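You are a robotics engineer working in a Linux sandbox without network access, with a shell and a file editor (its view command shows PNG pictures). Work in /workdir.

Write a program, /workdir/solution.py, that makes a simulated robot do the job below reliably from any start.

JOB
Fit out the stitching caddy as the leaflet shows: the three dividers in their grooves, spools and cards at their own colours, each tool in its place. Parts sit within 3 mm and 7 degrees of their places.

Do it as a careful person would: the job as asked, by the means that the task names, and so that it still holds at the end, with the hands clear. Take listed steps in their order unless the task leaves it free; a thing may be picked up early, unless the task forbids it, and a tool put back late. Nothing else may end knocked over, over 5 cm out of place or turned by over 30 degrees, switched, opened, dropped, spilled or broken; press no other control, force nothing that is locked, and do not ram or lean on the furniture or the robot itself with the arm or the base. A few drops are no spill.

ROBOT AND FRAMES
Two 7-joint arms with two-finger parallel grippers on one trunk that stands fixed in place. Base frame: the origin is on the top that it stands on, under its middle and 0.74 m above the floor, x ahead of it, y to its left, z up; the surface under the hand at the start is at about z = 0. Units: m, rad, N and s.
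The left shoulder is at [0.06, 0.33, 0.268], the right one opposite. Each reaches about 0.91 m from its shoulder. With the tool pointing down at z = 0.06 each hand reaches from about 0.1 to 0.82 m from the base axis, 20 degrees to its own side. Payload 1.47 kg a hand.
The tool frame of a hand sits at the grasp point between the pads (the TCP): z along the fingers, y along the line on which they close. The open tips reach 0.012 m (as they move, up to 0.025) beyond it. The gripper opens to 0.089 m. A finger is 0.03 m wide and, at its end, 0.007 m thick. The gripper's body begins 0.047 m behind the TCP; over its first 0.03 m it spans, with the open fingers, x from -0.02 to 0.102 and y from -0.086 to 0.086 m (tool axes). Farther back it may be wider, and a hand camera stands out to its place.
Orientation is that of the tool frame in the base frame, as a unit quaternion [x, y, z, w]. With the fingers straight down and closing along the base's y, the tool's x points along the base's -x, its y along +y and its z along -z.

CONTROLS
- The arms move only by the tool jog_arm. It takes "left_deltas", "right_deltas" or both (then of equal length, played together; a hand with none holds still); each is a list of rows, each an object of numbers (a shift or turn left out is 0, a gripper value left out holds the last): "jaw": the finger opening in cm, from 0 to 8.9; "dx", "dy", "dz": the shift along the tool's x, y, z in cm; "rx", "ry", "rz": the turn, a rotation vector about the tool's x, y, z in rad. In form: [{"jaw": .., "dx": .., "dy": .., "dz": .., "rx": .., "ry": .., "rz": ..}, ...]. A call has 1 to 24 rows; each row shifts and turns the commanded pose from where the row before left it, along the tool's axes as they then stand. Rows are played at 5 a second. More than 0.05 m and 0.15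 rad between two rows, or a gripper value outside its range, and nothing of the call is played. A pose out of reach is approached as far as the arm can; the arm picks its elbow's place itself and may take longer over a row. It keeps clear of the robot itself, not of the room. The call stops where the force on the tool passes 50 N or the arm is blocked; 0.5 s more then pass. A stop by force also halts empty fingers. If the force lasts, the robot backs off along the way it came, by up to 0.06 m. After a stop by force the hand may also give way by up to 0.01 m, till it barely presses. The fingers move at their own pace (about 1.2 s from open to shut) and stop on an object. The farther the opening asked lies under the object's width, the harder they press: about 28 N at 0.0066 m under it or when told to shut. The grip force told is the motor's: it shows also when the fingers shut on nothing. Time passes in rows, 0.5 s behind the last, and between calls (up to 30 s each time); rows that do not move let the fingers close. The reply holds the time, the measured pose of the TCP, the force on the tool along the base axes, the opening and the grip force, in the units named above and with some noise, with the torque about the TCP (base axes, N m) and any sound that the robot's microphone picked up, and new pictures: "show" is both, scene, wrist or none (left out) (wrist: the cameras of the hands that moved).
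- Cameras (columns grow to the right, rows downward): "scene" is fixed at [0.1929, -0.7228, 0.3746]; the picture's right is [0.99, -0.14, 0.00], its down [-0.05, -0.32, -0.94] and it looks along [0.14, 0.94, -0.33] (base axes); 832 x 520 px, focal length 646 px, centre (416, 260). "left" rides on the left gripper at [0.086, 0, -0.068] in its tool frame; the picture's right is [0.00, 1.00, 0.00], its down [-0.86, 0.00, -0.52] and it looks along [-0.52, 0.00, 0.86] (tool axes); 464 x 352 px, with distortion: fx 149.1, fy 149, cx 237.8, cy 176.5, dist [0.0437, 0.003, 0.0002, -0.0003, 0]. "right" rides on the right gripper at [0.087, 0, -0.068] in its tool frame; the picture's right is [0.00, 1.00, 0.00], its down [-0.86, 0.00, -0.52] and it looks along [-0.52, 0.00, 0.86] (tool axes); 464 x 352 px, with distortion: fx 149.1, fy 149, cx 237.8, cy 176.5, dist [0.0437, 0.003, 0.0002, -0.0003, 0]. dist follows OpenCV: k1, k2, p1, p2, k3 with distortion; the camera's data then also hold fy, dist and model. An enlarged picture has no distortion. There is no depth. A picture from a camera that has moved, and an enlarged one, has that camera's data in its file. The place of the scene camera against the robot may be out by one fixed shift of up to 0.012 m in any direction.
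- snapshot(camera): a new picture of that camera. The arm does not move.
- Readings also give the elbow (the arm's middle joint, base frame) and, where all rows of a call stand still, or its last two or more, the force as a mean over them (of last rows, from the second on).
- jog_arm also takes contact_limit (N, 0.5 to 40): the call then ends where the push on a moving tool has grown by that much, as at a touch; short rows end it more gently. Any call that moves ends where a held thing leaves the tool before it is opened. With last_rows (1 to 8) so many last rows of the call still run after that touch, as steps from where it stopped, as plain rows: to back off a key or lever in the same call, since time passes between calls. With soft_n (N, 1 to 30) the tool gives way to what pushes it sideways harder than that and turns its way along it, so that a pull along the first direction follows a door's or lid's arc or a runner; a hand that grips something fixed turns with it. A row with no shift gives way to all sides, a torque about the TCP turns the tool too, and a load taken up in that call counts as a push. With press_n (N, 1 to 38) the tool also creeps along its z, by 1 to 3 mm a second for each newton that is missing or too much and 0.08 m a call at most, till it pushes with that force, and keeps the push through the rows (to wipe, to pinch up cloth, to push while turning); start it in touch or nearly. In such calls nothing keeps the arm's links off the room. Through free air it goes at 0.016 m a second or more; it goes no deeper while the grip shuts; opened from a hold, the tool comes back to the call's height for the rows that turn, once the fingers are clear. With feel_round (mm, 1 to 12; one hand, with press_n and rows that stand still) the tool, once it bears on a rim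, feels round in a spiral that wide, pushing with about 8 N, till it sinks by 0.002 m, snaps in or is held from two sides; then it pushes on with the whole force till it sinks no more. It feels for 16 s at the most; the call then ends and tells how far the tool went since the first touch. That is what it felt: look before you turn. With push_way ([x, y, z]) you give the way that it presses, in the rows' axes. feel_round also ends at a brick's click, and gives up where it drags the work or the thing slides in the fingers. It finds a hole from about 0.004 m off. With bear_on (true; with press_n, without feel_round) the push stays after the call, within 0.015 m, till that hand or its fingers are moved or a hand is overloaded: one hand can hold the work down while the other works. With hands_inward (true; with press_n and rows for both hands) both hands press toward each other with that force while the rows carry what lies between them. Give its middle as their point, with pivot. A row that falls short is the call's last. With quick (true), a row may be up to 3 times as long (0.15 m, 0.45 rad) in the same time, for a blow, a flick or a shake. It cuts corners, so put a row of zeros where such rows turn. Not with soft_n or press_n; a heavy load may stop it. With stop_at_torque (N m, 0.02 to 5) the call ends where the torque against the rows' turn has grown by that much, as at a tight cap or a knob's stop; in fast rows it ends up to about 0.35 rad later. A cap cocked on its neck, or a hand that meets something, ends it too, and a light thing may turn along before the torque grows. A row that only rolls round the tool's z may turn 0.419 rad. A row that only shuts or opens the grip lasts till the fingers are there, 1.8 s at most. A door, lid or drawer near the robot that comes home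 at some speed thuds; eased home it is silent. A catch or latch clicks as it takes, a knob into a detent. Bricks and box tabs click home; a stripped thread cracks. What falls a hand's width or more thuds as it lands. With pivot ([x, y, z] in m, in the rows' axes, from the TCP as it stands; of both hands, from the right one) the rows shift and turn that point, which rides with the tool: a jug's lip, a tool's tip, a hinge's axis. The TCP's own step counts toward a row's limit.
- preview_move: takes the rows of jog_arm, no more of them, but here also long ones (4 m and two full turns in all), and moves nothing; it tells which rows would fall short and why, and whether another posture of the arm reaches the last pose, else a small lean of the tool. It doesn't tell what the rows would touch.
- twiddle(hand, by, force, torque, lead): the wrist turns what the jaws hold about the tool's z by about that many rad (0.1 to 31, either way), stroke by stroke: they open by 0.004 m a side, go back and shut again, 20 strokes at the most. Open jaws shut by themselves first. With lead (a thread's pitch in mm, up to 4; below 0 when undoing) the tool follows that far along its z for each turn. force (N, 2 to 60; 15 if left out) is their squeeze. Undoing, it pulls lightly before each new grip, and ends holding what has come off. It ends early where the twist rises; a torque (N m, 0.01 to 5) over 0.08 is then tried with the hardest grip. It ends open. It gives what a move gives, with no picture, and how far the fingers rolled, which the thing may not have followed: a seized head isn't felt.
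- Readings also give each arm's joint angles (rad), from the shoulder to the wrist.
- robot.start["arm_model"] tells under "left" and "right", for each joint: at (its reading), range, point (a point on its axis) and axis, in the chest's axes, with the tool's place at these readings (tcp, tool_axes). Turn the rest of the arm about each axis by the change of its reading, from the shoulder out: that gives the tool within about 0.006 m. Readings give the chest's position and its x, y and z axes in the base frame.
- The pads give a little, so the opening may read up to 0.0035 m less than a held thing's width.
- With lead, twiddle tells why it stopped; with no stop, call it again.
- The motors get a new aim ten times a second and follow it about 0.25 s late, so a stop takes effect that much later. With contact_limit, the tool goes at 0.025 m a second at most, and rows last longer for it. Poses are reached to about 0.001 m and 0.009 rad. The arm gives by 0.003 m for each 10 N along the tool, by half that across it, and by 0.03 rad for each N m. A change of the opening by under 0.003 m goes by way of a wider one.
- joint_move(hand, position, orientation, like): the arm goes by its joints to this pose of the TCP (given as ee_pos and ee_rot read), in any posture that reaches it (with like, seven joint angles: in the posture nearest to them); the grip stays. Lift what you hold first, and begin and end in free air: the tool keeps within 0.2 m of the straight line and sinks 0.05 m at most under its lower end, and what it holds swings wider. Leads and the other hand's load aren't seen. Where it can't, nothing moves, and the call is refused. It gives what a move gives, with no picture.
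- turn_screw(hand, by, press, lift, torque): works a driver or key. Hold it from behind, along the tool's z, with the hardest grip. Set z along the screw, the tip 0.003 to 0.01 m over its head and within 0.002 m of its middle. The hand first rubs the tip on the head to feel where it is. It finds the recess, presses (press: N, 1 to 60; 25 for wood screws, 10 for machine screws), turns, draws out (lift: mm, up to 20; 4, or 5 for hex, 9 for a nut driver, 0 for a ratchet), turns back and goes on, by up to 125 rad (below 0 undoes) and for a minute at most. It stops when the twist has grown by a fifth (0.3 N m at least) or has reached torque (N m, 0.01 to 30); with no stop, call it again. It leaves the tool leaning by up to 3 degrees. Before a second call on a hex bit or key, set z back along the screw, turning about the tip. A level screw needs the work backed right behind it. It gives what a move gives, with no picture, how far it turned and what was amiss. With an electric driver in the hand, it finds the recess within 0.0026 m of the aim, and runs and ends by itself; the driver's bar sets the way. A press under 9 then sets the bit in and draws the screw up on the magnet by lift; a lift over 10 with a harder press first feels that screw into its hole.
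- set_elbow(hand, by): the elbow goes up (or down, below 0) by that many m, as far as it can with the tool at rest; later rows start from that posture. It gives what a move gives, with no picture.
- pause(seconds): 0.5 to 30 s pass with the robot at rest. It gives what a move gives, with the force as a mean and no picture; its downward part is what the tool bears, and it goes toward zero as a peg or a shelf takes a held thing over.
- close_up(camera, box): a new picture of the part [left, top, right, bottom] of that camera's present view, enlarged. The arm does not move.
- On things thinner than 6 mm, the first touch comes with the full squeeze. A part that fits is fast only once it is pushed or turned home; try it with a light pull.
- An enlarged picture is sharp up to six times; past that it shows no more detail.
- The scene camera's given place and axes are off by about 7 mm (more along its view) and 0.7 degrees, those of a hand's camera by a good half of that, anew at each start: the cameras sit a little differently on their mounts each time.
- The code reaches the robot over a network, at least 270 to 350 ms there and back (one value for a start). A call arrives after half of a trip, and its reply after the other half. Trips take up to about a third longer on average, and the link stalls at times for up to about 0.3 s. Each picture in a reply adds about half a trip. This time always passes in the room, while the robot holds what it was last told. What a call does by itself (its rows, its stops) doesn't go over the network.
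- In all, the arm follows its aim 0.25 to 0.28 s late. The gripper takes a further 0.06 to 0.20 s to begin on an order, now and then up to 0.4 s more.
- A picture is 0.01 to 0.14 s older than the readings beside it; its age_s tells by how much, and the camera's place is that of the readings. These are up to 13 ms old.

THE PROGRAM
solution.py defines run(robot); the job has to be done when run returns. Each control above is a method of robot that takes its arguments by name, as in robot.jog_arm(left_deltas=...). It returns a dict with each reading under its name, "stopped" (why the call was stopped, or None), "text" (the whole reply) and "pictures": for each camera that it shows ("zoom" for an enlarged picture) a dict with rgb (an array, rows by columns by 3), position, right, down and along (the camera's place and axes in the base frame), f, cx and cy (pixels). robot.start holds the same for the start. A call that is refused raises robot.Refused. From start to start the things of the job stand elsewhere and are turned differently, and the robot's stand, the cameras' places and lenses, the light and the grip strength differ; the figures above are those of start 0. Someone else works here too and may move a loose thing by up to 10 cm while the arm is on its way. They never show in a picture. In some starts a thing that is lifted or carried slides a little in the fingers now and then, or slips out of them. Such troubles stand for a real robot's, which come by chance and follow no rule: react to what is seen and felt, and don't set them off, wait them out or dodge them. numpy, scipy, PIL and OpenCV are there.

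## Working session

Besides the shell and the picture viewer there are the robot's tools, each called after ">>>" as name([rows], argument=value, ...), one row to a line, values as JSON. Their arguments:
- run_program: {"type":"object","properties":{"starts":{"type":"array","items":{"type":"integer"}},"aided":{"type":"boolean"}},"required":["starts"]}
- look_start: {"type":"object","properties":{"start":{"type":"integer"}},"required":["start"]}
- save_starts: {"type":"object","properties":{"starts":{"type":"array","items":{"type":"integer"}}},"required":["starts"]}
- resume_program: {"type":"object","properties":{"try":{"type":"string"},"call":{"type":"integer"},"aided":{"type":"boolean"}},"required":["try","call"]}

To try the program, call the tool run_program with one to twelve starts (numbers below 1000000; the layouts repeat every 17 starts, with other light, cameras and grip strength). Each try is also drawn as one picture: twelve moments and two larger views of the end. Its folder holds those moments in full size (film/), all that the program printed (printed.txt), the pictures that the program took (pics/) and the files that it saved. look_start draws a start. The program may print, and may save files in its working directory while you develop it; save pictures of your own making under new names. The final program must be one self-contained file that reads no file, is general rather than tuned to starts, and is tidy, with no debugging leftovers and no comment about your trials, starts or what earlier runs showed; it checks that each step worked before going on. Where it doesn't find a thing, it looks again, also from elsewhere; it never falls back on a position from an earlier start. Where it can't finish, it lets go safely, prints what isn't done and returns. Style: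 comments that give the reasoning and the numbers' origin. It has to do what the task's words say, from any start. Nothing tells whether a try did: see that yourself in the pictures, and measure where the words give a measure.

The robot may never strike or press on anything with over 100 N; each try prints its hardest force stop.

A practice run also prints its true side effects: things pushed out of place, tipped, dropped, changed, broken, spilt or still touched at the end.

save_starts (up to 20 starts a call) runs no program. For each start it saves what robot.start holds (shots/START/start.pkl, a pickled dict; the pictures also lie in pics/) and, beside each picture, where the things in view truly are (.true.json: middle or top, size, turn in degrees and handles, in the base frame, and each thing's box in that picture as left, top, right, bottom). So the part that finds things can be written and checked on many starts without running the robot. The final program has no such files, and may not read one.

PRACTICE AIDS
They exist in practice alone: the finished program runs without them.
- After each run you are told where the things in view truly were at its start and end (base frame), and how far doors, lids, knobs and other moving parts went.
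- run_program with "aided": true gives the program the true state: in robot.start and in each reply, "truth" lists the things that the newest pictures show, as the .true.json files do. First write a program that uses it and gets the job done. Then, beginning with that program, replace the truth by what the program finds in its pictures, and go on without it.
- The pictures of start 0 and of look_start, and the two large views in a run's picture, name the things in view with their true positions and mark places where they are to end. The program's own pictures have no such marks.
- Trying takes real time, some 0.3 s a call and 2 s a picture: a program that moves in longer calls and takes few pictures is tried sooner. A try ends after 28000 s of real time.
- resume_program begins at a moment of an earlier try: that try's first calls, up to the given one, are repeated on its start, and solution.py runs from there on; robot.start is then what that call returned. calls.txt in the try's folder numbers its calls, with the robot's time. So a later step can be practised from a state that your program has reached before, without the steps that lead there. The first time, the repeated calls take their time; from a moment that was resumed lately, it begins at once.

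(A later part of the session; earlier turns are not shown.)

```bash
cd /workdir; cat src/70_scene.py src/75_grips.py
```

```text
# ---------------------------------------------------------------------------
# What is where, and where there is room for a hand.
# ---------------------------------------------------------------------------

# Where the hands look down from, as (hand, x, y, heading): from the front first, and if
# something is still missing, from the other side and farther out.
SURVEYS = [
    [("right", 0.39, -0.25, 0), ("left", 0.39, 0.25, 0), ("left", 0.39, 0.5, 0), ("right", 0.39, 0.0, 0)],
    [("left", 0.3, 0.68, 2.6), ("right", 0.3, -0.1, 2.6), ("right", 0.3, -0.68, -2.6), ("left", 0.3, 0.1, -2.6)],
    [("left", 0.3, 0.62, 0.3), ("right", 0.3, 0.05, 0.6), ("right", 0.3, -0.5, -0.3), ("left", 0.3, 0.1, -0.6)],
]
SURVEY_HEIGHT = 0.31
FARTHEST_VIEW = 0.48  # the leaflets lean back from about this far ahead


class Scene:
    def __init__(self, robot):
        self.hands = {side: Hand(robot, side) for side in ("left", "right")}
        self.caddy = Thing("caddy", caddy_shape(), "purple", 2 * math.pi)
        self.divider_rack = Thing("divider rack", rack_shape(321, 68, 8.8, "birch"), "birch", math.pi)
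        self.card_rack = Thing("card rack", rack_shape(124, 72, 10, "pine"), "pine", math.pi)
        # The post between the arms: its foot and bracket, and the pole above them.
        self.post = Thing("post", Shape().box((-65, 58), (-46, 46), (0, 125), "black")
                          .box((-40, 0), (-20, 20), (125, 450), "black"), None, 0)
        self.post.pose, self.post.lost = np.eye(4), False
        self.leaflets = []
        self.parts = parts_in_order()
        self.free_air = np.zeros((100, 200, 30), bool)    # in cubes of 1 cm

    def known(self, *but):
        things = [self.caddy, self.divider_rack, self.card_rack, self.post, *self.leaflets, *self.parts]
        return [thing for thing in things if not thing.lost and thing not in but]

    def other(self, hand):
        return self.hands["right" if hand.side == "left" else "left"]

    def seat(self, part):
        return self.caddy.pose @ part.seat

    def update_seated(self):
        for part in self.parts:
            if part.seated:
                part.pose = self.seat(part)

    # -- going to look

    def get_ready(self, hand, towards):
        """Bring a hand over that side of the table, with the other one out of the way."""
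        self.other(hand).park()
        hand.rise(0.2)
        if not hand.part:
            hand.swing(hand.station(np.clip(hand.polar(towards)[0], -1.3, 1.3), 0.36, 0.26))

    def circle(self, hand, centre):
        """Take a hand to places round a point, from which its camera looks at it aslant."""
        self.get_ready(hand, pose(centre))
        bearing = hand.polar(pose(centre))[0]
        for side, height in ((-1.3, 0.18), (0, 0.2), (1.3, 0.18), (0.6, 0.28), (-0.6, 0.28)):
            tool = pointing_down((*centre[:2], height), bearing + side) @ pose((0.01, 0, 0))
            offset = tool[:2, 3] - hand.shoulder
            tool[:2, 3] = hand.shoulder + unit(offset) * np.clip(np.linalg.norm(offset), 0.23, 0.58)
            tool[0, 3] = min(tool[0, 3], FARTHEST_VIEW)
            way = hand.route(hand.tool, tool)
            if self.crowding(way, WIDE_OPEN, hand.part).max() < math.inf and hand.reaches(way) and hand.move(*way):
                yield

    def views_of(self, centre, half=None):
        """Pictures of a point from three sides: of a box of that half size, or of all in view."""
        hands = sorted(self.hands.values(), key=lambda hand: hand.polar(pose(centre))[1])
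        views = []
        for hand in [hand for hand in hands if hand.part] or hands:
            for _ in itertools.islice(self.circle(hand, centre), 3):
                if not hand.part and hand.read("opening") < WIDE_OPEN - 0.003:
                    hand.set_jaw(WIDE_OPEN)
                views += hand.look_all_round() if half is None else [hand.look(box_round(centre, half))]
            if len(views) > 1:
                break
        return views

    def survey(self, stations):
        views = []
        for hand in self.hands.values():
            hand.rise(0.25)
            if not hand.part:
                hand.set_jaw(WIDE_OPEN)
        for side, x, y, heading in stations:
            hand = self.hands[side]
            tool = pointing_down((x, hand.sign * min(hand.sign * y, hand.farthest), SURVEY_HEIGHT), heading)
            if gap(self.other(hand).tool, tool)[0] < 0.3:
                self.other(hand).park()
            if hand.swing(tool):
                views += hand.look_all_round()
        return views

    # -- the first look

    def within_reach(self, spots):
        near_caddy = self.caddy.lost or np.linalg.norm(spots - self.caddy.pose[:2, 3], axis=1) < 0.55
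        return (spots[:, 0] > -0.04) & (spots[:, 0] < 0.66) & near_caddy

    def locate(self, thing, views, least):
        """Find a thing that stands on the table. With less than this merit, its pose is only a hint."""
        poses, others = standing_poses(views, thing, self.within_reach), self.known(thing, self.post)
        if found := max(likeliest(views, thing, poses, others, 4), key=merit_of, default=None):
            found = assess(views, thing, found.pose, doubts_of(thing, found.pose, 0.004), others, tries=4)
            thing.pose, thing.lost = found.pose, found.merit < least
        return not thing.lost

    def take_stock(self):
        """Find the caddy, set the cameras right on it, and find all else."""
        views = []
        for stations in SURVEYS:
            views += self.survey(stations)
            for hand in self.hands.values():
                hand.camera.table = table_tone([view for view in views if view.camera is hand.camera] or views)
            if self.locate(self.caddy, views, 0.06):
                break
        else:
            raise Impasse("the caddy is nowhere to be seen")
        for hand in sorted(self.hands.values(), key=lambda hand: hand.polar(self.caddy.pose)[1]):
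            self.calibrate(hand, views)
        self.locate_leaflets(views)
        self.locate(self.card_rack, views, 0.3)
        if self.locate(self.divider_rack, views, 0.3):
            self.locate_dividers(views)
        for part in self.parts:
            if part.key != "oak":
                self.locate(part, views, 0.12)
            part.home = part.pose
        self.map_free_air(views)

    def locate_leaflets(self, views):
        """The leaflets of this job and of the next stand along the back and face the robot. Each
        covers an oblong that shows as paper in some picture, and as table in none."""
        grid = np.moveaxis(np.mgrid[0.38:0.68:0.005, -1:1:0.005, :1][..., 0], 0, -1)
        paper, bare = (np.max([view.at(view.likeness(colour), grid) for view in views], 0) for colour in ("paper", "table"))
        oblong = np.pad(np.ones((16, 84)), ((3, 0), (3, 3)), constant_values=-1) / (16 * 84)
        match = cv2.filter2D(paper * (1 - bare) - bare, -1, oblong, anchor=(45, 3), borderType=cv2.BORDER_CONSTANT)
        while match.max() > 0.2:
            leaflet = Thing("leaflet", leaflet_shape(), "paper", 2 * math.pi)
            leaflet.pose, leaflet.lost = pose(grid.reshape(-1, 3)[match.argmax()]), False
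            match[np.abs(grid[..., 1] - leaflet.pose[1, 3]) < leaflet.shape.size] = 0
            fit(views, [leaflet], {leaflet: doubts_of(leaflet, leaflet.pose, 0.008)}, (5, 5, 4, 3, 2, 1), self.known())
            self.leaflets.append(leaflet)

    def locate_dividers(self, views):
        """Oak on birch shows no colour difference to speak of, so the dividers are looked for in
        the rack's slots: two short ones along one side, the long one along the other."""
        rack = self.divider_rack
        dividers = [part for part in self.parts if part.key == "oak"]
        views = [view for view in views if view.project(rack.cloud)[1].any()]
        trials = []
        for way_round in (0, math.pi):
            for part, slot in zip(dividers, ((-0.083, -0.023), (0.083, -0.023), (0, 0.023))):
                part.pose = rack.pose @ upright(0, 0, way_round) @ upright(*slot)
            share = fit(views, dividers, {part: doubts_of(part, part.pose, MM) for part in dividers}, (1.5, 1), [rack])
            trials.append((share, [part.pose for part in dividers]))
        for part, where in zip(dividers, max(trials, key=lambda trial: trial[0])[1]):
            part.pose, part.lost = where, False

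    def calibrate(self, hand, survey):
        """Find how a camera sits on its mount: the caddy has to stand in one and the same place
        from whichever side the hand looks at it."""
        caddy = self.caddy
        views, seen = [], []
        for _ in self.circle(hand, caddy.middle):
            view = hand.look(carry(caddy.pose, caddy.shape.corners))
            trial = Body(caddy.shape, caddy.pose)
            if lock_on([view], trial, (0.007, 0.007, 0.007, 0.012, 0.012, 0.03), tries=12) > 0.72:
                views.append(view)
                seen.append(inverse(view.pose) @ trial.pose)
            if len(views) == 3:
                break

        def misfit(x):
            corners = carry(caddy.pose @ upright(*x[6:]), caddy.shape.corners[:8])
            gaps = [carry(view.told @ nudge(x[:6]) @ where, caddy.shape.corners[:8]) - corners
                    for view, where in zip(views, seen)]
            return np.concatenate([np.ravel(gaps), 0.03 * x])

        x = least_squares(misfit, np.zeros(9)).x
        hand.camera.pose, caddy.pose = nudge(x[:6]), caddy.pose @ upright(*x[6:])
        # Views from one spot cannot tell a turn of the camera from one of the caddy; the survey's can.
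        views += [view for view in survey if view.camera is hand.camera and view.project(caddy.middle)[1]]
        doubts = {caddy: doubts_of(caddy, caddy.pose, 0.003), hand.camera: [0.005] * 3 + [0.01] * 3}
        return fit(views, [caddy], doubts, (3, 2, 1.5, 1, 1, 0.7))

    # -- seeing things in their places

    def see_caddy(self, views, doubt):
        """Fit the caddy to these pictures; False if it is not there."""
        caddy, before = self.caddy, self.caddy.pose
        caddy.lost = lock_on(views, caddy, doubts_of(caddy, before, doubt), self.known(caddy)) < 0.55
        if caddy.lost:
            caddy.pose = before
        self.update_seated()
        return not caddy.lost

    def views_of_caddy(self):
        return self.views_of(self.caddy.middle, np.ptp(self.caddy.cloud, axis=0) / 2 + 0.01)

    def in_place(self, part):
        """The job allows 3 mm and 7 degrees. A card that leans by more than 3 degrees sinks on
        till it lies against its slot, at just over 7."""
        seat = self.seat(part)
        angle = min(gap(seat, part.pose @ spin)[1] if part.period else tilt_of(part.pose @ spin) for spin in part.alike)
        return (math.dist(part.middle, carry(seat, part.shape.middle)) < 0.003
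                and math.degrees(angle) < (4 if part.period else 7))

    def in_holder(self, part, views, where):
        """What these pictures make of the guess that a part stands in a slot or on a peg at this pose.
        A card may lean to either side of its slot."""
        leans = (0, -0.11, 0.11) if part.period and part.reversible else (0,)
        return max((assess(views, part, where @ nudge([0, 0, 0, lean, 0, 0]), part.snug, self.known(part), tries=3)
                    for lean in leans), key=share_of)

    def sits(self, part, views):
        """Whether these pictures show a part in its place."""
        found = self.in_holder(part, views, self.seat(part))
        part.pose = found.pose
        part.seated = found.share > 0.62 and self.in_place(part)
        part.lost = not part.seated
        return part.seated

    # -- looking for what has fallen or was moved

    def find_caddy(self):
        """Look closely where the caddy stood, and then wherever a survey shows it."""
        surveys = iter(SURVEYS)
        while not self.see_caddy(self.views_of_caddy(), 0.008):
            if not any(self.locate(self.caddy, self.survey(stations), 0.04) for stations in surveys):
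                raise Impasse("the caddy is nowhere to be seen")
            self.update_seated()

    def find_again(self, part):
        """Look round where a part was last seen, then into the caddy, and then all over the table."""
        centres = [thing.middle for thing in (part, self.caddy) if thing.pose is not None]
        looks = itertools.chain(map(self.views_of, centres), map(self.survey, SURVEYS))
        if not any(self.pin_down(part, views) for views in looks):
            raise Impasse("it is nowhere to be seen")

    def findings(self, part, views, allowed, patience):
        """Where these pictures may show a part, the likeliest first."""
        if not views:
            return []
        others = self.known(part, self.post)
        for view in views:
            view.expect(others)
        found = likeliest(views, part, fallen_poses(views, part, allowed, Relief(others)), others, 6)
        found += likeliest(views, part, standing_poses(views, part, allowed), others, 2)
        found = persevere(views, part, found, others, patience)
        # It may have dropped into its place, or back into the slot that it came from.
        # Against a holder of its own colour, only its edges show.
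        for where in (self.seat(part), part.home):
            if where is not None and allowed(where[None, :2, 3])[0]:
                merit, share, where = self.in_holder(part, views, where)
                found.append(Finding(max(merit, 0.35 * (share - 0.5)), share, where))
        return sorted(found, key=merit_of, reverse=True)

    def pin_down(self, part, views):
        """Go to the likeliest spots in these pictures, till a close look shows the part."""
        tried = []
        for rough in self.findings(part, views, self.within_reach, patience=12):
            centre = carry(rough.pose, part.shape.middle)
            # Where the table was not seen bare, a poor fit is most likely a thing of another job.
            likely = rough.merit > 0.03 and (rough.share > 0.7 or not self.unseen(centre))
            if likely and len(tried) < 3 and all(math.dist(centre, spot) > 0.03 for spot in tried):
                tried.append(centre)
                if self.look_closely(part, centre):
                    return True
        return False

    def look_closely(self, part, centre):
        reach = part.shape.size / 2 + 0.015
        found = self.findings(part, self.views_of(centre, (reach, reach, 0.02)),
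                              lambda spots: np.linalg.norm(spots - centre[:2], axis=1) < reach, patience=200)
        if found := [finding for finding in found if finding.merit > 0.06 and worth_of(finding) > 0.75]:
            part.pose, part.lost = max(found, key=worth_of).pose, False
        return not part.lost

    # -- room

    AIR_CORNER = np.array([-0.2, -1.0, 0.002])

    def map_free_air(self, views):
        """Air is free where some sight runs on through it to the bare table or to a known thing."""
        points = self.AIR_CORNER + np.moveaxis(np.indices(self.free_air.shape), 0, -1) * 0.01
        for view in views:
            mask = (view.likeness("table") > 0.35).astype(np.uint8)
            for thing in self.known(self.post, *self.leaflets):
                pixels = view.project(carry(thing.pose, thing.shape.corners))[0]
                cv2.fillConvexPoly(mask, cv2.convexHull(pixels.round().astype(np.int32)), 1)
            mask = cv2.morphologyEx(mask, cv2.MORPH_CLOSE, np.ones((7, 7), np.uint8)) * view.depth > 0
            self.free_air |= view.at(mask, points)

    def unseen(self, points):
        """Which points were not seen to be in free air: the leaflets and the things of other jobs
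        may be there."""
        cubes = np.clip(np.round((points - self.AIR_CORNER) / 0.01), 0, np.subtract(self.free_air.shape, 1))
        return ~self.free_air[tuple(np.moveaxis(cubes.astype(int), -1, 0))]

    def crowding(self, tools, opening, part, width=math.inf):
        """For each tool pose at a part: 0 with room to spare, more where it is tight, and infinity
        where the hand would touch something else, or pinch it as the pads close to this width."""
        gripper = gripper_shape(round(opening / MM))
        cloud = np.vstack([thing.cloud for thing in self.known(part)]).T.astype(np.float32, order="C")
        low, high = gripper.corners.min(0)[:, None] - 0.008, gripper.corners.max(0)[:, None] + 0.008
        costs = []
        for tool in tools:
            room = 0.0
            if carry(tool, gripper.corners)[:, 2].min() > MM:
                into = inverse(tool).astype(np.float32)
                points = into[:3, :3] @ cloud + into[:3, 3:]
                x, y, z = points = points[:, ((points > low) & (points < high)).all(0)]
                pinched = (abs(x) < 0.015) & (width - 0.004 < 2 * abs(y)) & (2 * abs(y) < opening) & (z < tip_depth(opening))
                room = 0.0 if pinched.any() else float(gripper.distance(points.T).min(initial=1))
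            costs.append(4 * max(1 - room / 0.008, 0) ** 2 if room > MM else math.inf)
        probes = gripper.corners[gripper.corners[:, 2] > -0.12]
        return costs + 0.25 * self.unseen(np.array([carry(tool, probes) for tool in tools])).sum(1)

    def slides(self, part):
        """The straight ways along which a part can slide into more room, or one end of a divider can
        swing there, as (gain, spot on the part, shift). The gain is in the mean distance to what
        stands higher than the underside."""
        others, whole = self.known(part), part.cloud[::len(part.cloud) // 150]
        relief, cloud = Relief(others), np.vstack([thing.cloud for thing in others])
        walls = cKDTree(cloud[cloud[:, 2] > whole[:, 2].min() + 0.004, :2])
        longest = part.pose[:3, 0 if part.shape.size > 0.1 else 2]
        yaws = np.add.outer((math.atan2(longest[1], longest[0]), yaw_of(self.caddy.pose)), np.arange(8) * math.pi / 4)
        trials = [(whole, yaw, 0.2) for yaw in yaws.ravel()]
        if part.shape.size > 0.1:
            ends = [whole[s * (whole - part.middle) @ longest > part.shape.size / 2 - 0.035] for s in SIDES]
            trials += [(end, yaw, 0.03) for end in ends for yaw in yaws[0, 2::4]]
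        result = []
        for points, yaw, farthest in trials:
            shifts = np.outer(np.arange(0, farthest, 0.004), upright(0, 0, yaw)[:3, 0])
            swept = points + shifts[:, None]
            # What it touches at the start does not count against it.
            caught = ((relief.at(relief.index(swept)) > swept[..., 2] + 0.003) | self.unseen(swept * (1, 1, 0))).sum(1)
            free = np.logical_and.accumulate(caught <= caught[0] + 4)
            room = np.minimum(walls.query(swept[free][..., :2])[0], 0.025).mean(1)
            best = (room - 0.01 * np.linalg.norm(shifts[free], axis=1)).argmax()
            result.append((room[best] - room[0], (points.min(0) + points.max(0)) / 2, shifts[best]))
        return [slide for slide in result if slide[0] > 0.2 * MM]

    def free_places(self, part, attitude, away):
        """Poses for a part over the bare table, tipped as in that pose, at a few roomy spots that both
        hands reach and that are at least so far away. They lie 5 mm high: it does no harm if a
        leaning finger lands a little before the part."""
        origin = [*carry(attitude, part.shape.middle)[:2], carry(attitude, part.shape.corners)[:, 2].min() - 0.005]
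        centred = shifted(attitude, np.negative(origin))
        grid = np.array([(x, self.caddy.pose[1, 3] + y, 0.002)
                         for x in np.arange(0.05, 0.6, 0.01) for y in np.arange(-0.5, 0.5, 0.01)])
        taken = cKDTree(np.vstack([grid[self.unseen(grid)]] + [thing.cloud for thing in self.known(part)])[:, :2])
        room = taken.query(grid[:, :2])[0]
        awkward = sum(np.minimum(np.abs(np.linalg.norm(grid[:, :2] - hand.shoulder, axis=1) - 0.45) / 0.25, 1) ** 2
                      for hand in self.hands.values())
        merit = np.minimum(room, 0.08) / 0.02 - awkward
        merit[np.linalg.norm(grid - part.middle, axis=1) < away] = -np.inf
        places = []
        for _ in range(5):
            spot = grid[merit.argmax()]
            merit[np.linalg.norm(grid - spot, axis=1) < 0.08] = -np.inf
            for yaw in np.arange(12) * math.pi / 6:
                where = upright(*spot[:2], yaw) @ centred
                if taken.query(carry(where, part.shape.cloud[::8])[:, :2])[0].min() > 0.015:
                    places.append(where)
        return places


# ---------------------------------------------------------------------------
# Ways to hold a part.
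# ---------------------------------------------------------------------------

BITE = 0.008          # the pads reach this far past the point at which they hold
JAW_TO_TAKE = 0.011   # opening beyond a part's width on the way in
JAW_TO_LEAVE = 0.007  # when letting go in the caddy, and to take a part where room is short

# tool: the tool's pose in the part's frame. The pads close on width, from width + gap.
Grip = collections.namedtuple("Grip", "tool width gap cost")


def grips_at(tool, width, bites, cost, tightest=False):
    """The grips with the fingertips this far past a point, with the usual opening and narrower ones."""
    gaps = [(JAW_TO_TAKE, 0), (JAW_TO_LEAVE, 1.5)] + [(0.003, 4)] * tightest
    return [Grip(backed(tool, tip_depth(width) - bite), width, gap, cost + 200 * (BITE - bite) + narrow)
            for bite in bites for gap, narrow in gaps]


def top_grips(part):
    """The grips with which a part can be set into the caddy: from above, leaning a little if need be."""
    grips = []
    for lean, along in itertools.product((0, -0.3, 0.3, -0.55, 0.55), (0, -0.022, 0.022)):
        if along == 0 or part.shape.size > 0.1:
            # A leaning finger's corner would reach down to a card's floss.
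            hold = part.hold + (0.015 * abs(math.sin(lean)) if part.period else 0)
            grips += grips_at(pointing_down((along, 0, hold), 0, lean), part.width, [BITE], 70 * abs(along))
    # A shallow grip is the last choice, for a part that stands next to something nearly as high.
    return grips + [grip._replace(tool=backed(grip.tool, 0.004), cost=grip.cost + 6) for grip in grips]


def side_grips(part, leans=np.arange(-12, 12) * math.pi / 12):
    """Grips round the waist of a turned part. A turn of the hand about the line of the pads then
    stands the part up. Where the hand comes aslant, only a corner of each pad need reach the
    waist, which keeps that corner off the table."""
    grips = []
    for lean in leans:
        bites = (BITE, 0.003, 0, -0.003, -0.006)[:3 + round(2 * abs(math.cos(lean)) - 0.4)]
        grips += grips_at(pointing_down(part.shape.middle, 0, lean), part.width, bites, 0)
    return grips


def facing(point, lengthwise, lean):
    """A tool pose that comes at the face of a flat part, with its x along one of the edges."""
    return pose(point, np.stack([lengthwise, np.cross((0, 1, 0), lengthwise), (0, 1, 0)], 1) @ turn([0, lean, 0]))


def edge_grips(part):
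    """Grips on two edges of a flat part that leave its top free: on a card's sides, or on the top
    and the foot of a divider near its end. The part is thin, so the bites are finely stepped."""
    half = part.shape.corners[:, 0].max()
    if part.reversible:
        width, lengthwise, points = 2 * half, UP, [(0, 0, z) for z in (0.023, 0.008)]
    else:
        width, lengthwise = 0.028, np.array([1, 0, 0])
        points = [(s * (half - inset), 0, 0.014) for s in SIDES for inset in (0.017, 0.03)]
    grips = []
    for point, way, lean in itertools.product(points, SIDES, (0, -0.3, 0.3)):
        bites = [0.004, 0.002, 0.0013, 0.0005] + [-0.002] * (lean != 0)
        grips += grips_at(facing(point, way * lengthwise, lean), width, bites, 3 * abs(lean))
    return grips


def holds_on(part):
    """Tool poses, with the widths there, at which the pads can close on a part: across each of its
    axes, from all sides, and at each centimetre of it."""
    x, y, z = np.eye(3)
    if part.name == "handle divider":    # a finger fits through its hole, under the bar
        yield from ((facing((0, -0.003, 0.0685), s * x, lean), 0.0141) for s in SIDES for lean in (0, -0.4, 0.4))
    # On the edges of a flat part the hand may also lean sideways, away from a wall.
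    edgeways = [unit(axis + lean * y) for axis in (x, z, -z) for lean in (0, -0.2, 0.2)]
    for across, angle in itertools.product([y, *(edgeways if part.period else (z, -z))], np.arange(16) * math.pi / 8):
        along = turn(across * angle) @ unit(np.cross(across, np.roll(across.round(), 1)))
        frame = pose(part.shape.middle, np.stack([np.cross(across, along), across, along], 1))
        points = carry(inverse(frame), part.shape.cloud)
        for offset in np.unique(np.round(points[:, 0] / 0.009)) * 0.009:
            inner, outer = (points[np.abs(points[:, 0] - offset) < half] for half in (0.011, 0.016))
            low, high = outer[:, 1].min(), outer[:, 1].max()
            # Both pads have to meet the widest place with more than their edge, and within their length.
            met = max(inner[np.abs(inner[:, 1] - side) < 0.3 * MM, 2].min(initial=1) for side in (low, high))
            if met - outer[:, 2].min() < 0.025 and high - low < WIDE_OPEN - JAW_TO_TAKE:
                yield frame @ pose((offset, (low + high) / 2, met)), high - low


def makeshift_grips(part):
    """Any grip that will get a part out of a tight spot. Those of one hold come as a list, from roomy
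    to barely enough."""
    for tool, width in holds_on(part):
        grips = grips_at(tool, width, (BITE, 0.0045, 0.003), 40 * math.dist(tool[:3, 3], part.shape.middle), True)
        gripper = gripper_shape(round((width + JAW_TO_TAKE) / MM))
        if gripper.distance(carry(inverse(grips[0].tool), part.shape.cloud)).min() > MM:
            yield grips


def fingers_behind(part, spot, way):
    """Tool poses and openings that put one finger just behind a part, to push that spot of it this
    way. With the hand open, the other finger can stand beyond a wall."""
    frame = pose(spot * (1, 1, 0), np.stack([way, np.cross(UP, way), UP], 1))
    x, y, z = carry(inverse(frame), part.cloud).T
    for aside, quarter, (opening, finger) in itertools.product((0, -0.01, 0.01), range(4), ((0, 0), (0.06, -1), (0.06, 1))):
        tool = pointing_down((0, 0, tip_depth(opening)), quarter * math.pi / 2)
        band = np.abs(y - aside) < (0.016 if quarter % 2 else 0.008)
        if band.any() and (quarter % 2 == 0 or finger * tool[0, 1] >= 0):
            rear = band & (x < x[band].min() + 0.003)
            for tip in np.median(z[rear]) - np.array([0.006, 0.003, 0.001]):
                # Across its width the finger reaches 15 mm; across its thickness 7 mm, and higher up 13.
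                reach = np.where(z > tip + 0.01, 0.013, 0.007) if quarter % 2 else 0.015
                behind = (x - reach)[band & (z > tip - MM)].min() - 1.5 * MM
                centre = finger * tool[:3, 1] * (opening / 2 + 0.0035 * (quarter % 2 == 0))
                yield frame @ shifted(tool, np.array([behind, aside, tip]) - centre), opening
```

```bash
cd /workdir; cat src/60_hand.py src/50_search.py
```

```text
# ---------------------------------------------------------------------------
# An arm with its gripper and camera.
# ---------------------------------------------------------------------------

class Setback(Exception):
    """A step did not come out as it should."""


class Impasse(Setback):
    """To try again at once would not help."""


DOWN = np.diag([1.0, -1.0, -1.0])


def pointing_down(position, heading, lean=0.0):
    """A tool pose. heading is the side that the camera is on; a lean above 0 raises the camera."""
    return pose(position, turn(UP * heading) @ DOWN @ turn([0, lean, 0]))


def heading_of(tool):
    return math.atan2(tool[1, 0] + tool[0, 1], tool[0, 0] - tool[1, 1])


def backed(tool, distance):
    return tool @ pose((0, 0, -distance))


def at_height(tool, height):
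    return shifted(tool, UP * max(height - tool[2, 3], 0))


def between(a, b, share):
    return pose(a[:3, 3] + share * (b[:3, 3] - a[:3, 3]), a[:3, :3] @ turn(share * rotation_of(inverse(a) @ b)))


def in_steps(poses, step, turn_step):
    """The way through these poses in short steps, without the first pose."""
    steps = []
    for a, b in zip(poses, poses[1:]):
        count = math.ceil(max(*np.divide(gap(a, b), (step, turn_step)), 1e-3))
        steps += [between(a, b, (k + 1) / count) for k in range(count)]
    return steps


def gap(a, b):
    """The distance and the angle between two poses."""
    return np.linalg.norm(a[:3, 3] - b[:3, 3]), np.linalg.norm(rotation_of(inverse(a) @ b))


class Hand:
    def __init__(self, robot, side):
        self.robot, self.side = robot, side
        self.sign = 1 if side == "left" else -1
        self.shoulder = np.array([0.06, 0.33 * self.sign])
        # The hands start over the work, and a wall may stand a metre to the side of that.
        self.farthest = 0.8 + self.sign * np.mean([robot.start[f"{name}_ee_pos"][1] for name in ("left", "right")])
        self.lens = robot.start["pictures"][side]
        self.camera = Body(where=np.eye(4))    # how the camera sits off its told place
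        self.reading = robot.start
        self.trim = np.eye(4)                  # from the tool's reading to its pose by the camera's place
        self.aim = self.tool_reading           # the commanded pose, from which the next row counts
        self.arrived, self.parked = True, False
        self.part = self.grip = None           # what it holds, and by which grip
        self.in_hand = None                    # that part's pose in the tool frame

    # -- readings

    def read(self, name):
        return self.reading[f"{self.side}_{name}"]

    @property
    def tool_reading(self):
        return pose(self.read("ee_pos"), Rotation.from_quat(self.read("ee_rot")).as_matrix())

    @property
    def tool(self):
        return self.tool_reading @ self.trim

    def note(self, reply, aim):
        """After a long move the arm may rest 5 mm off its commanded pose. After a stop, or where
        it fell short, the pose that it has reached is the commanded one."""
        self.reading, self.parked = reply, False
        slack = 0.002 if "out of reach" in reply["text"] else 0.007
        self.arrived = not reply["stopped"] and np.less(gap(aim, self.tool_reading), (slack, 0.04)).all()
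        self.aim = aim if self.arrived else self.tool_reading
        if self.part:
            self.part.pose = self.tool @ self.in_hand
            if "left the tool" in (reply["stopped"] or "") or self.read("opening") < 0.4 * self.grip.width:
                self.part.lost, self.part = True, None
                raise Setback("it slipped out of the fingers")

    # -- ways

    def polar(self, tool):
        """Bearing and distance from the shoulder, and the heading against that bearing. The last
        wrist joint follows that heading and cannot pass half a turn."""
        offset = tool[:2, 3] - self.shoulder
        bearing = math.atan2(offset[1], offset[0])
        return np.array([bearing, np.linalg.norm(offset), wrap(heading_of(tool) - bearing)])

    def route(self, start, end):
        """Poses from start to end round the shoulder, so that the arm need not fold or unwind."""
        a, b = self.polar(start), self.polar(end)
        unturned = [upright(0, 0, -heading_of(tool)) @ tool for tool in (start, end)]
        count = min(5, 1 + int(max(abs(b[0] - a[0]) / 0.35, abs(b[2] - a[2]) / 1.2)))
        poses = []
        for share in np.arange(1, count + 1) / count:
            bearing, distance, heading = a + share * (b - a)
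            step = upright(0, 0, bearing + heading) @ between(*unturned, share)
            step[:2, 3] = self.shoulder + distance * np.array([math.cos(bearing), math.sin(bearing)])
            poses.append(step)
        return poses

    def strain(self, tool):
        """How awkward a tool pose is for this arm. The wrist, 0.25 m behind the TCP, can be
        from 0.2 m (the elbow fully folded) to 0.71 m from the shoulder's axis. Fingers, wrist
        and camera may be refused within 0.21 m of the other shoulder's axis."""
        _, distance, heading = self.polar(backed(tool, 0.25))
        outermost = carry(tool, [(0, 0, 0), (0, 0, -0.25), (0.1, 0, -0.08)])
        room = np.linalg.norm(outermost[:, :2] - self.shoulder * (1, -1), axis=1).min()
        if not 0.205 < distance < 0.715 or abs(heading) > 2.8 or room < 0.15:
            return math.inf
        excess = np.maximum([(0.28 - distance) / 0.08, (distance - 0.55) / 0.12, (0.26 - room) / 0.05], 0)
        return excess @ excess + (heading / 2.4) ** 4

    def steps(self, poses, step, turn_step):
        """The way through these tool poses in short steps, as the readings will tell them."""
        return in_steps([self.aim] + [tool @ inverse(self.trim) for tool in poses], step, turn_step)

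    def rows(self, steps, **extra):
        changes = [inverse(a) @ b for a, b in zip([self.aim] + steps, steps)]
        numbers = [map(float, [*(change[:3, 3] * 100), *rotation_of(change)]) for change in changes]
        return {f"{self.side}_deltas": [dict(zip(("dx", "dy", "dz", "rx", "ry", "rz"), row), **extra)
                                        for row in numbers]}

    def reaches(self, poses):
        try:
            reply = self.robot.preview_move(**self.rows(self.steps(poses, 2.0, 3.0)))
        except self.robot.Refused:
            return False
        return "fall short" not in reply["text"]

    # -- moves

    def jog(self, steps, **options):
        self.note(self.robot.jog_arm(**self.rows(steps), **options), steps[-1])
        return self.arrived

    def move(self, *poses, touch=None, step=0.003):
        """Go through these poses; False if the arm did not get there. With touch (N), slowly and
        by feel. Two rows at rest end each call, so that the readings are those of a settled arm."""
        if touch:
            steps, options = self.steps(poses, step, 0.03), {"contact_limit": touch}
        else:
            steps, options = self.steps(poses, *((0.02, 0.09) if self.part else (0.04, 0.14))), {}
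        return all(self.jog(call + call[-1:] * 2, **options) for call in batches(steps, 22))

    def press_through(self, poses, force):
        """Go through these poses while the tool creeps down with this force."""
        down = -self.tool[2, :3]
        self.jog([tool @ inverse(self.trim) for tool in poses], press_n=force, push_way=down.tolist())
        self.aim = self.tool_reading

    def swing(self, tool):
        """Go by the joints, high over the table, into the plain posture with the elbow up."""
        bearing, _, heading = self.polar(tool)
        target = tool @ inverse(self.trim)
        try:
            self.note(self.robot.joint_move(
                hand=self.side, position=target[:3, 3].tolist(),
                orientation=Rotation.from_matrix(target[:3, :3]).as_quat().tolist(),
                like=[float(-self.sign * bearing), -0.3, 0.0, 2.2, 0.0, 1.1, float(self.sign * heading)]), target)
        except self.robot.Refused:
            return False
        return not self.reading["stopped"]

    def rise(self, height):
        for _ in range(2):    # the first move after a slip is stopped at once
            if self.tool[2, 3] < height - 0.004:
                self.move(at_height(self.tool, height))

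    def station(self, bearing, distance, height):
        outermost = math.asin(min((self.farthest - abs(self.shoulder[1])) / distance, 1))
        bearing = self.sign * min(self.sign * bearing, outermost)
        spot = self.shoulder + distance * np.array([math.cos(bearing), math.sin(bearing)])
        return pointing_down((*spot, height), bearing)

    def park(self):
        if not self.parked:
            self.rise(0.22)
            self.parked = self.swing(self.station(self.sign * 0.95, 0.33, 0.33))

    def set_jaw(self, opening):
        jaw = float(np.clip(opening, 0, WIDE_OPEN) * 100)
        self.note(self.robot.jog_arm(**self.rows([self.aim], jaw=jaw)), self.aim)

    def close_on(self, part, grip):
        """Take hold of a part that stands between the open fingers; False if it is not there."""
        self.set_jaw(grip.width - 0.012)    # so far under its width the fingers press with their full force
        if not max(0.5 * grip.width, grip.width - 0.005) < self.read("opening") < grip.width + 0.002:
            self.set_jaw(grip.width + grip.gap)
            return False
        # The pads centre and square the part; along them it stays as it stood.
        offset = inverse(self.tool) @ part.pose @ grip.tool
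        self.in_hand = nudge([offset[0, 3], 0, offset[2, 3], 0, rotation_of(offset)[1], 0]) @ inverse(grip.tool)
        self.part, self.grip = part, grip
        return True

    def release(self, gap):
        """The opening pads can fling a light part along, so at first they only just let go of it."""
        self.part = None
        self.set_jaw(self.grip.width + 0.001)
        self.set_jaw(self.grip.width + gap)

    # -- pictures

    def zoom(self, box):
        picture = self.robot.close_up(camera=self.side, box=[int(round(b)) for b in box])["pictures"]["zoom"]
        view = View(picture, self.camera)
        tool = view.told @ inverse(CAMERA_SEAT)
        view.fingers = Body(gripper_shape(round(self.read("opening") / MM), False), tool)
        self.trim = inverse(self.tool_reading) @ tool
        if self.part:
            self.part.pose = tool @ self.in_hand
        return view

    def look(self, points):
        """An enlarged picture that takes in these points, as far as the camera sees them."""
        lens = self.lens
        size = np.array(lens["rgb"].shape[1::-1])
        local = carry(inverse(self.tool @ CAMERA_SEAT @ self.camera.pose), points)
        flat = local[:, :2] / np.maximum(local[:, 2:], 0.02)
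        square = (flat ** 2).sum(1, keepdims=True)
        pixels = flat * (1 + lens["dist"][0] * square + lens["dist"][1] * square ** 2) * lens["f"]
        pixels = np.clip(pixels + (lens["cx"], lens["cy"]), 0, size)
        # Past six times an enlargement shows no more.
        half = size / 2 * np.clip((np.ptp(pixels, axis=0) / size).max(), 1 / 6, 0.8)
        middle = np.clip((pixels.min(0) + pixels.max(0)) / 2, half, size - half)
        return self.zoom([*(middle - half), *(middle + half)])

    def look_all_round(self):
        """Four pictures that cover the view down to the palm."""
        return [self.zoom([x, y, x + 200, y + 152]) for x in (38, 238) for y in (0, 140)]


def box_round(centre, half):
    return centre + np.array(list(itertools.product(SIDES, repeat=3))) * half


# ---------------------------------------------------------------------------
# Finding a thing by its colours: many poses are tried at once.
# ---------------------------------------------------------------------------

GOOD_FIT = 0.78       # of a thing in its true pose some 0.9 of the edges fit, in a false one under 0.6

Finding = collections.namedtuple("Finding", "merit share pose")
merit_of, share_of = operator.attrgetter("merit"), operator.attrgetter("share")


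def worth_of(finding):
    """Edges and colours together, with the edges having the greater say."""
    return finding.share + finding.merit


def table_tone(views):
    """The tone of the pale blue table: the commonest one near where it usually lies."""
    tones = np.vstack([view.tone[::6, ::6].reshape(-1, 3) for view in views])
    tones = tones[(np.hypot(tones[:, 0] + 0.09, tones[:, 1] - 0.04) < 0.13) & (tones[:, 2] > 4.6)]
    crowd = cKDTree(tones[::8, :2]).query_ball_point(tones[::40, :2], 0.015, return_length=True)
    near = np.linalg.norm(tones[:, :2] - tones[::40][crowd.argmax(), :2], axis=1) < 0.02
    return np.median(tones[near], 0)


def colour_score(views, shape, poses, doubt=0.3):
    """For each pose, from 0 to 1: how far the shape's colours are where it would be, and
    are not just outside it. doubt is how many blank views count against all of them."""
    total, weight = np.zeros(len(poses)), np.full(len(poses), doubt)
    for view in views:
        to_camera = inverse(view.pose) @ poses
        centres = to_camera[:, :3, :3] @ shape.middle + to_camera[:, :3, 3]
        margin = shape.size / 2 * view.focal / np.maximum(centres[:, 2:], 0.05)
        near = (np.abs(view.pixels(centres)[0] - view.size / 2) < view.size / 2 + margin).all(1)
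        if not near.any():
            continue
        to_camera = to_camera[near]
        sight = np.einsum("nij,ni->nj", to_camera[:, :3, :3], -unit(centres[near])).astype(np.float32)

        def sample(points, weights, colour):
            evidence, seen = view.sample(to_camera, points, colour)
            return np.array([(weights * seen * evidence).sum(1), (weights * seen).sum(1), weights.sum(1)])

        on = off = 0
        for colour, (points, normals, halo, ways) in shape.swatches.items():
            on = on + sample(points, np.maximum(sight @ normals.T, 0), colour)
            if len(halo):
                off = off + sample(halo, np.abs(sight @ ways.T) < 0.35, colour)
        share = on[1] / (on[2] + 1e-6)
        # The leaflets and the arms have the tone of steel. Their borders must score nothing.
        spill = (off[0] * (2 if "steel" in shape.swatches else 1) + 0.1) / (off[1] + 1)
        total[near] += share * (on[0] / (on[1] + 1e-6) - spill)
        weight[near] += share
    return total / weight


def jostle(shape, start, spread, count, chance):
    """Poses strewn round a start. spread: shifts along the shape's axes, turns about its middle."""
    steps = chance.normal(size=(count, 6)) * spread
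    moves = np.tile(np.eye(4), (count, 1, 1))
    moves[:, :3, :3] = turn(steps[:, 3:])
    moves[:, :3, 3] = shape.middle + steps[:, :3] - moves[:, :3, :3] @ shape.middle
    return start @ moves


def polish(views, shape, start, spread, chance):
    """The pose near a start at which the colours fit best."""
    for k in range(4):
        poses = jostle(shape, start, np.multiply(spread, 0.55 ** k), 40 * np.count_nonzero(spread), chance)
        poses[0] = start
        start = poses[colour_score(views, shape, poses, doubt=0.05).argmax()]
    return start


def doubts_of(thing, where, shift):
    """How far a thing may be off this pose. One that stands on the table can only slide and turn."""
    angle = 2 * shift / thing.shape.size
    free = tilt_of(where) > 1e-3 or abs(where[2, 3]) > 1e-4
    return np.array([shift, shift, shift * free, angle * free, angle * free, angle * (thing.period > 0)])


def lock_on(views, thing, doubt, others=(), tries=4):
    """Fit a thing's edges from its present pose; where few of them fit, try again from other
    poses near by. Returns the share of edges that fit."""
    chance = np.random.default_rng(0)
    start, best = thing.pose, (-1.0, thing.pose)
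    first_reach = min(max(doubt[:3]) / MM, 5.0, thing.shape.size / MM / 10)
    for k in range(tries):
        if k:
            guess = jostle(thing.shape, start, np.multiply(doubt, 0.5 * (k > 1)), 1, chance)[0]
            thing.pose = polish(views, thing.shape, guess, doubt, chance)
        share = fit(views, [thing], {thing: doubt}, np.geomspace(max(first_reach, 1), 0.7, 6), others)
        best = max(best, (share, thing.pose), key=lambda entry: entry[0])
        if share > GOOD_FIT:
            break
        thing.pose = start
    share, thing.pose = best
    return share


def edges_met(views, thing, others):
    """The plain share of a thing's edges that the pictures show just where it is thought to be."""
    return fit(views, [thing], {thing: np.zeros(6)}, [0.7], others)


def assess(views, thing, start, doubt, others, tries=1):
    """What the pictures make of the guess that a thing has this pose."""
    trial = Body(thing.shape, start)
    near = [view for view in views if view.project(carry(start, thing.shape.corners))[1].any()]
    share = lock_on(near, trial, doubt, others, tries)
    if carry(trial.pose, thing.shape.corners)[:, 2].min() < -0.004:    # sunk into the table
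        share = 0.0
    return Finding(share * colour_score(views, thing.shape, trial.pose[None])[0], share, trial.pose)


def grid_step(thing):
    return max(thing.shape.size / 25, 0.004)


def likeliest(views, thing, poses, others, count):
    """Of many rough poses, the few that suit the colours best; then their edges have to fit as well."""
    shape, chance, found = thing.shape, np.random.default_rng(0), []
    if not len(poses):
        return found
    scores = np.concatenate([colour_score(views, shape, some) for some in batches(poses, 3000)])
    middles = poses[:, :3, :3] @ shape.middle + poses[:, :3, 3]
    while len(found) < count and scores.max() > 0.07:
        best = scores.argmax()
        agreement = (poses[:, :3, :3] * poses[best, :3, :3]).sum(1)
        alike = (agreement[:, 2] > 0.9) & ((np.abs(agreement[:, 1]) > 0.9) | (thing.period == 0))
        scores[alike & (np.linalg.norm(middles - middles[best], axis=1) < min(shape.size / 2, 0.03))] = 0
        doubt = doubts_of(thing, poses[best], grid_step(thing))
        found.append(assess(views, thing, polish(views, shape, poses[best], doubt, chance), doubt, others))
    return found


def persevere(views, thing, found, others, rounds):
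    """Where the colours mislead, the edges have to tell: vary the best guesses, a few of their six
    numbers at a time, till one fits well."""
    chance, extent = np.random.default_rng(0), np.ptp(thing.shape.corners, axis=0)
    spread = np.concatenate([np.maximum(extent / 10, 0.003), 0.01 / np.maximum(extent[[1, 2, 0]], extent[[2, 0, 1]])])
    for _ in range(rounds):
        found = sorted(found, key=worth_of, reverse=True)
        if not found or found[0].share > GOOD_FIT:
            break
        parent = found[min(chance.geometric(0.35), len(found)) - 1]
        guess = jostle(thing.shape, parent.pose, spread * (chance.random(6) < 0.4), 1, chance)[0]
        trial = assess(views, thing, guess, doubts_of(thing, guess, 0.003), others)
        # A guess that has not gone far takes its parent's place, so that the guesses stay varied.
        if np.less(gap(trial.pose, parent.pose), (0.004, spread[3:].max() / 2)).all():
            found = [other for other in found if other is not parent] + [max(parent, trial, key=worth_of)]
        else:
            found.append(trial)
    return found


def yaws_for(thing, period):
    """Turns about the vertical, in steps that move a thing's ends by 12 mm at most."""
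    count = max(1, round(period / min(0.35, 0.025 / thing.shape.size)))
    return turn(np.outer(np.arange(count) * period / count, UP))


def standing_poses(views, thing, allowed):
    """Rough poses of a thing that stands on the table: each patch of its key colour, at every turn."""
    key, cell, spots = thing.shape.swatches[thing.key][0].mean(0), grid_step(thing), []
    for view in views:
        rows, columns = np.nonzero((view.evidence(thing.key)[::3, ::3] > 150) & (view.depth[::3, ::3] > 0))
        rays, eye = view.rays(np.column_stack([columns, rows]) * 3.0), view.pose[:3, 3]
        rays = rays[rays[:, 2] < -0.3]
        spots.append(eye + rays * (key[2] - eye[2]) / rays[:, 2:])
    spots = np.unique(np.round(np.vstack(spots)[:, :2] / cell), axis=0) * cell
    turned = np.array([pose(-axes @ key * (1, 1, 0), axes) for axes in yaws_for(thing, thing.period)])
    poses = np.tile(turned, (np.count_nonzero(allowed(spots)), 1, 1, 1))
    poses[..., :2, 3] += spots[allowed(spots), None]
    return poses.reshape(-1, 4, 4)


class Relief:
    """How high things stand over each 2 mm square of the table."""

    CELL, COUNT = 0.002, 1400

    def __init__(self, things, margin=0.0):
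        heights = np.zeros((self.COUNT, self.COUNT), np.float32)
        hulls = [carry(thing.pose, hull) for thing in things for hull in thing.shape.hulls]
        for hull in sorted(hulls, key=lambda hull: hull[:, 2].max()):
            cv2.fillConvexPoly(heights, cv2.convexHull(self.cells(hull) + self.COUNT // 2), hull[:, 2].max())
        self.heights = cv2.dilate(heights, np.ones((2 * round(margin / self.CELL) + 1,) * 2, np.uint8)).ravel()

    def cells(self, points):
        return np.round(points[..., :2] / self.CELL).astype(np.int32)

    def index(self, points):
        return self.cells(points) @ np.array([1, self.COUNT], np.int32)

    def at(self, index):
        return self.heights.take(index + (self.COUNT + 1) * (self.COUNT // 2), mode="clip")


def fallen_poses(views, part, allowed, relief):
    """Rough poses of a part that has come to rest anyhow, on the table or on other things."""
    shape, cell = part.shape, grid_step(part)
    # Over which spots does something of its key colour show, from all sides?
    grid = np.moveaxis(np.mgrid[-0.1:0.7:cell, -0.9:0.9:cell], 0, -1)
    chosen = allowed(grid.reshape(-1, 2)).reshape(grid.shape[:2])
    spots = grid[chosen]
    columns, heights = np.tile(np.eye(4), (len(spots), 1, 1)), np.outer(np.arange(0.004, 0.07, 0.008), UP)
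    columns[:, :2, 3] = spots
    votes, count = 0, 0.7
    for view in views:
        samples = [view.sample(inverse(view.pose) @ some, heights, part.key) for some in batches(columns, 30000)]
        evidence, seen = map(np.vstack, zip(*samples))
        votes, count = votes + evidence * seen, count + seen
    # A patch that is much wider than the part is something else.
    chart = np.zeros(chosen.shape)
    chart[chosen] = (votes / count).max(1)
    votes = white_tophat(chart, round(1.5 * shape.size / cell) + 3)[chosen]
    spots = spots[[k for k in np.argsort(-votes)[:250] if votes[k] > 0.15]]
    # There it is lowered, at every turn and tilt, till it touches. It can rest only
    # upright, or where no tilt near by lets its middle sink lower.
    rolls = np.arange(7 if part.reversible else 13) * math.pi / 12
    pitches = np.arange(-4, 5) * min(0.26, 0.016 / shape.size) if part.period else [0]
    tilts = np.array([[turn([0, pitch, 0]) @ turn([roll, 0, 0]) for roll in rolls] for pitch in pitches])
    turns = yaws_for(part, 2 * math.pi)[:, None, None] @ tilts
    key = shape.swatches[part.key][0].mean(0)
    probes = (shape.cloud[::len(shape.cloud) // 110] - key) @ turns.swapaxes(-1, -2)
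    offsets, hang, poses = relief.index(probes), probes[..., 2].astype(np.float32), [np.zeros((0, 4, 4))]
    for spot in spots:
        height = (relief.at(relief.index(spot) + offsets) - hang).max(-1)
        level = height + (turns @ (shape.middle - key))[..., 2]
        rests = ((level <= minimum_filter(level, (1, 3, 3), mode="nearest")) | (turns[..., 2, 2] > 0.999)) & (height < 0.08)
        found = np.tile(np.eye(4), (np.count_nonzero(rests), 1, 1))
        found[:, :3, :3] = turns[rests]
        found[:, :3, 3] = (*spot, 0) + np.outer(height[rests], UP) - turns[rests] @ key
        poses.append(found)
    return np.vstack(poses)
```

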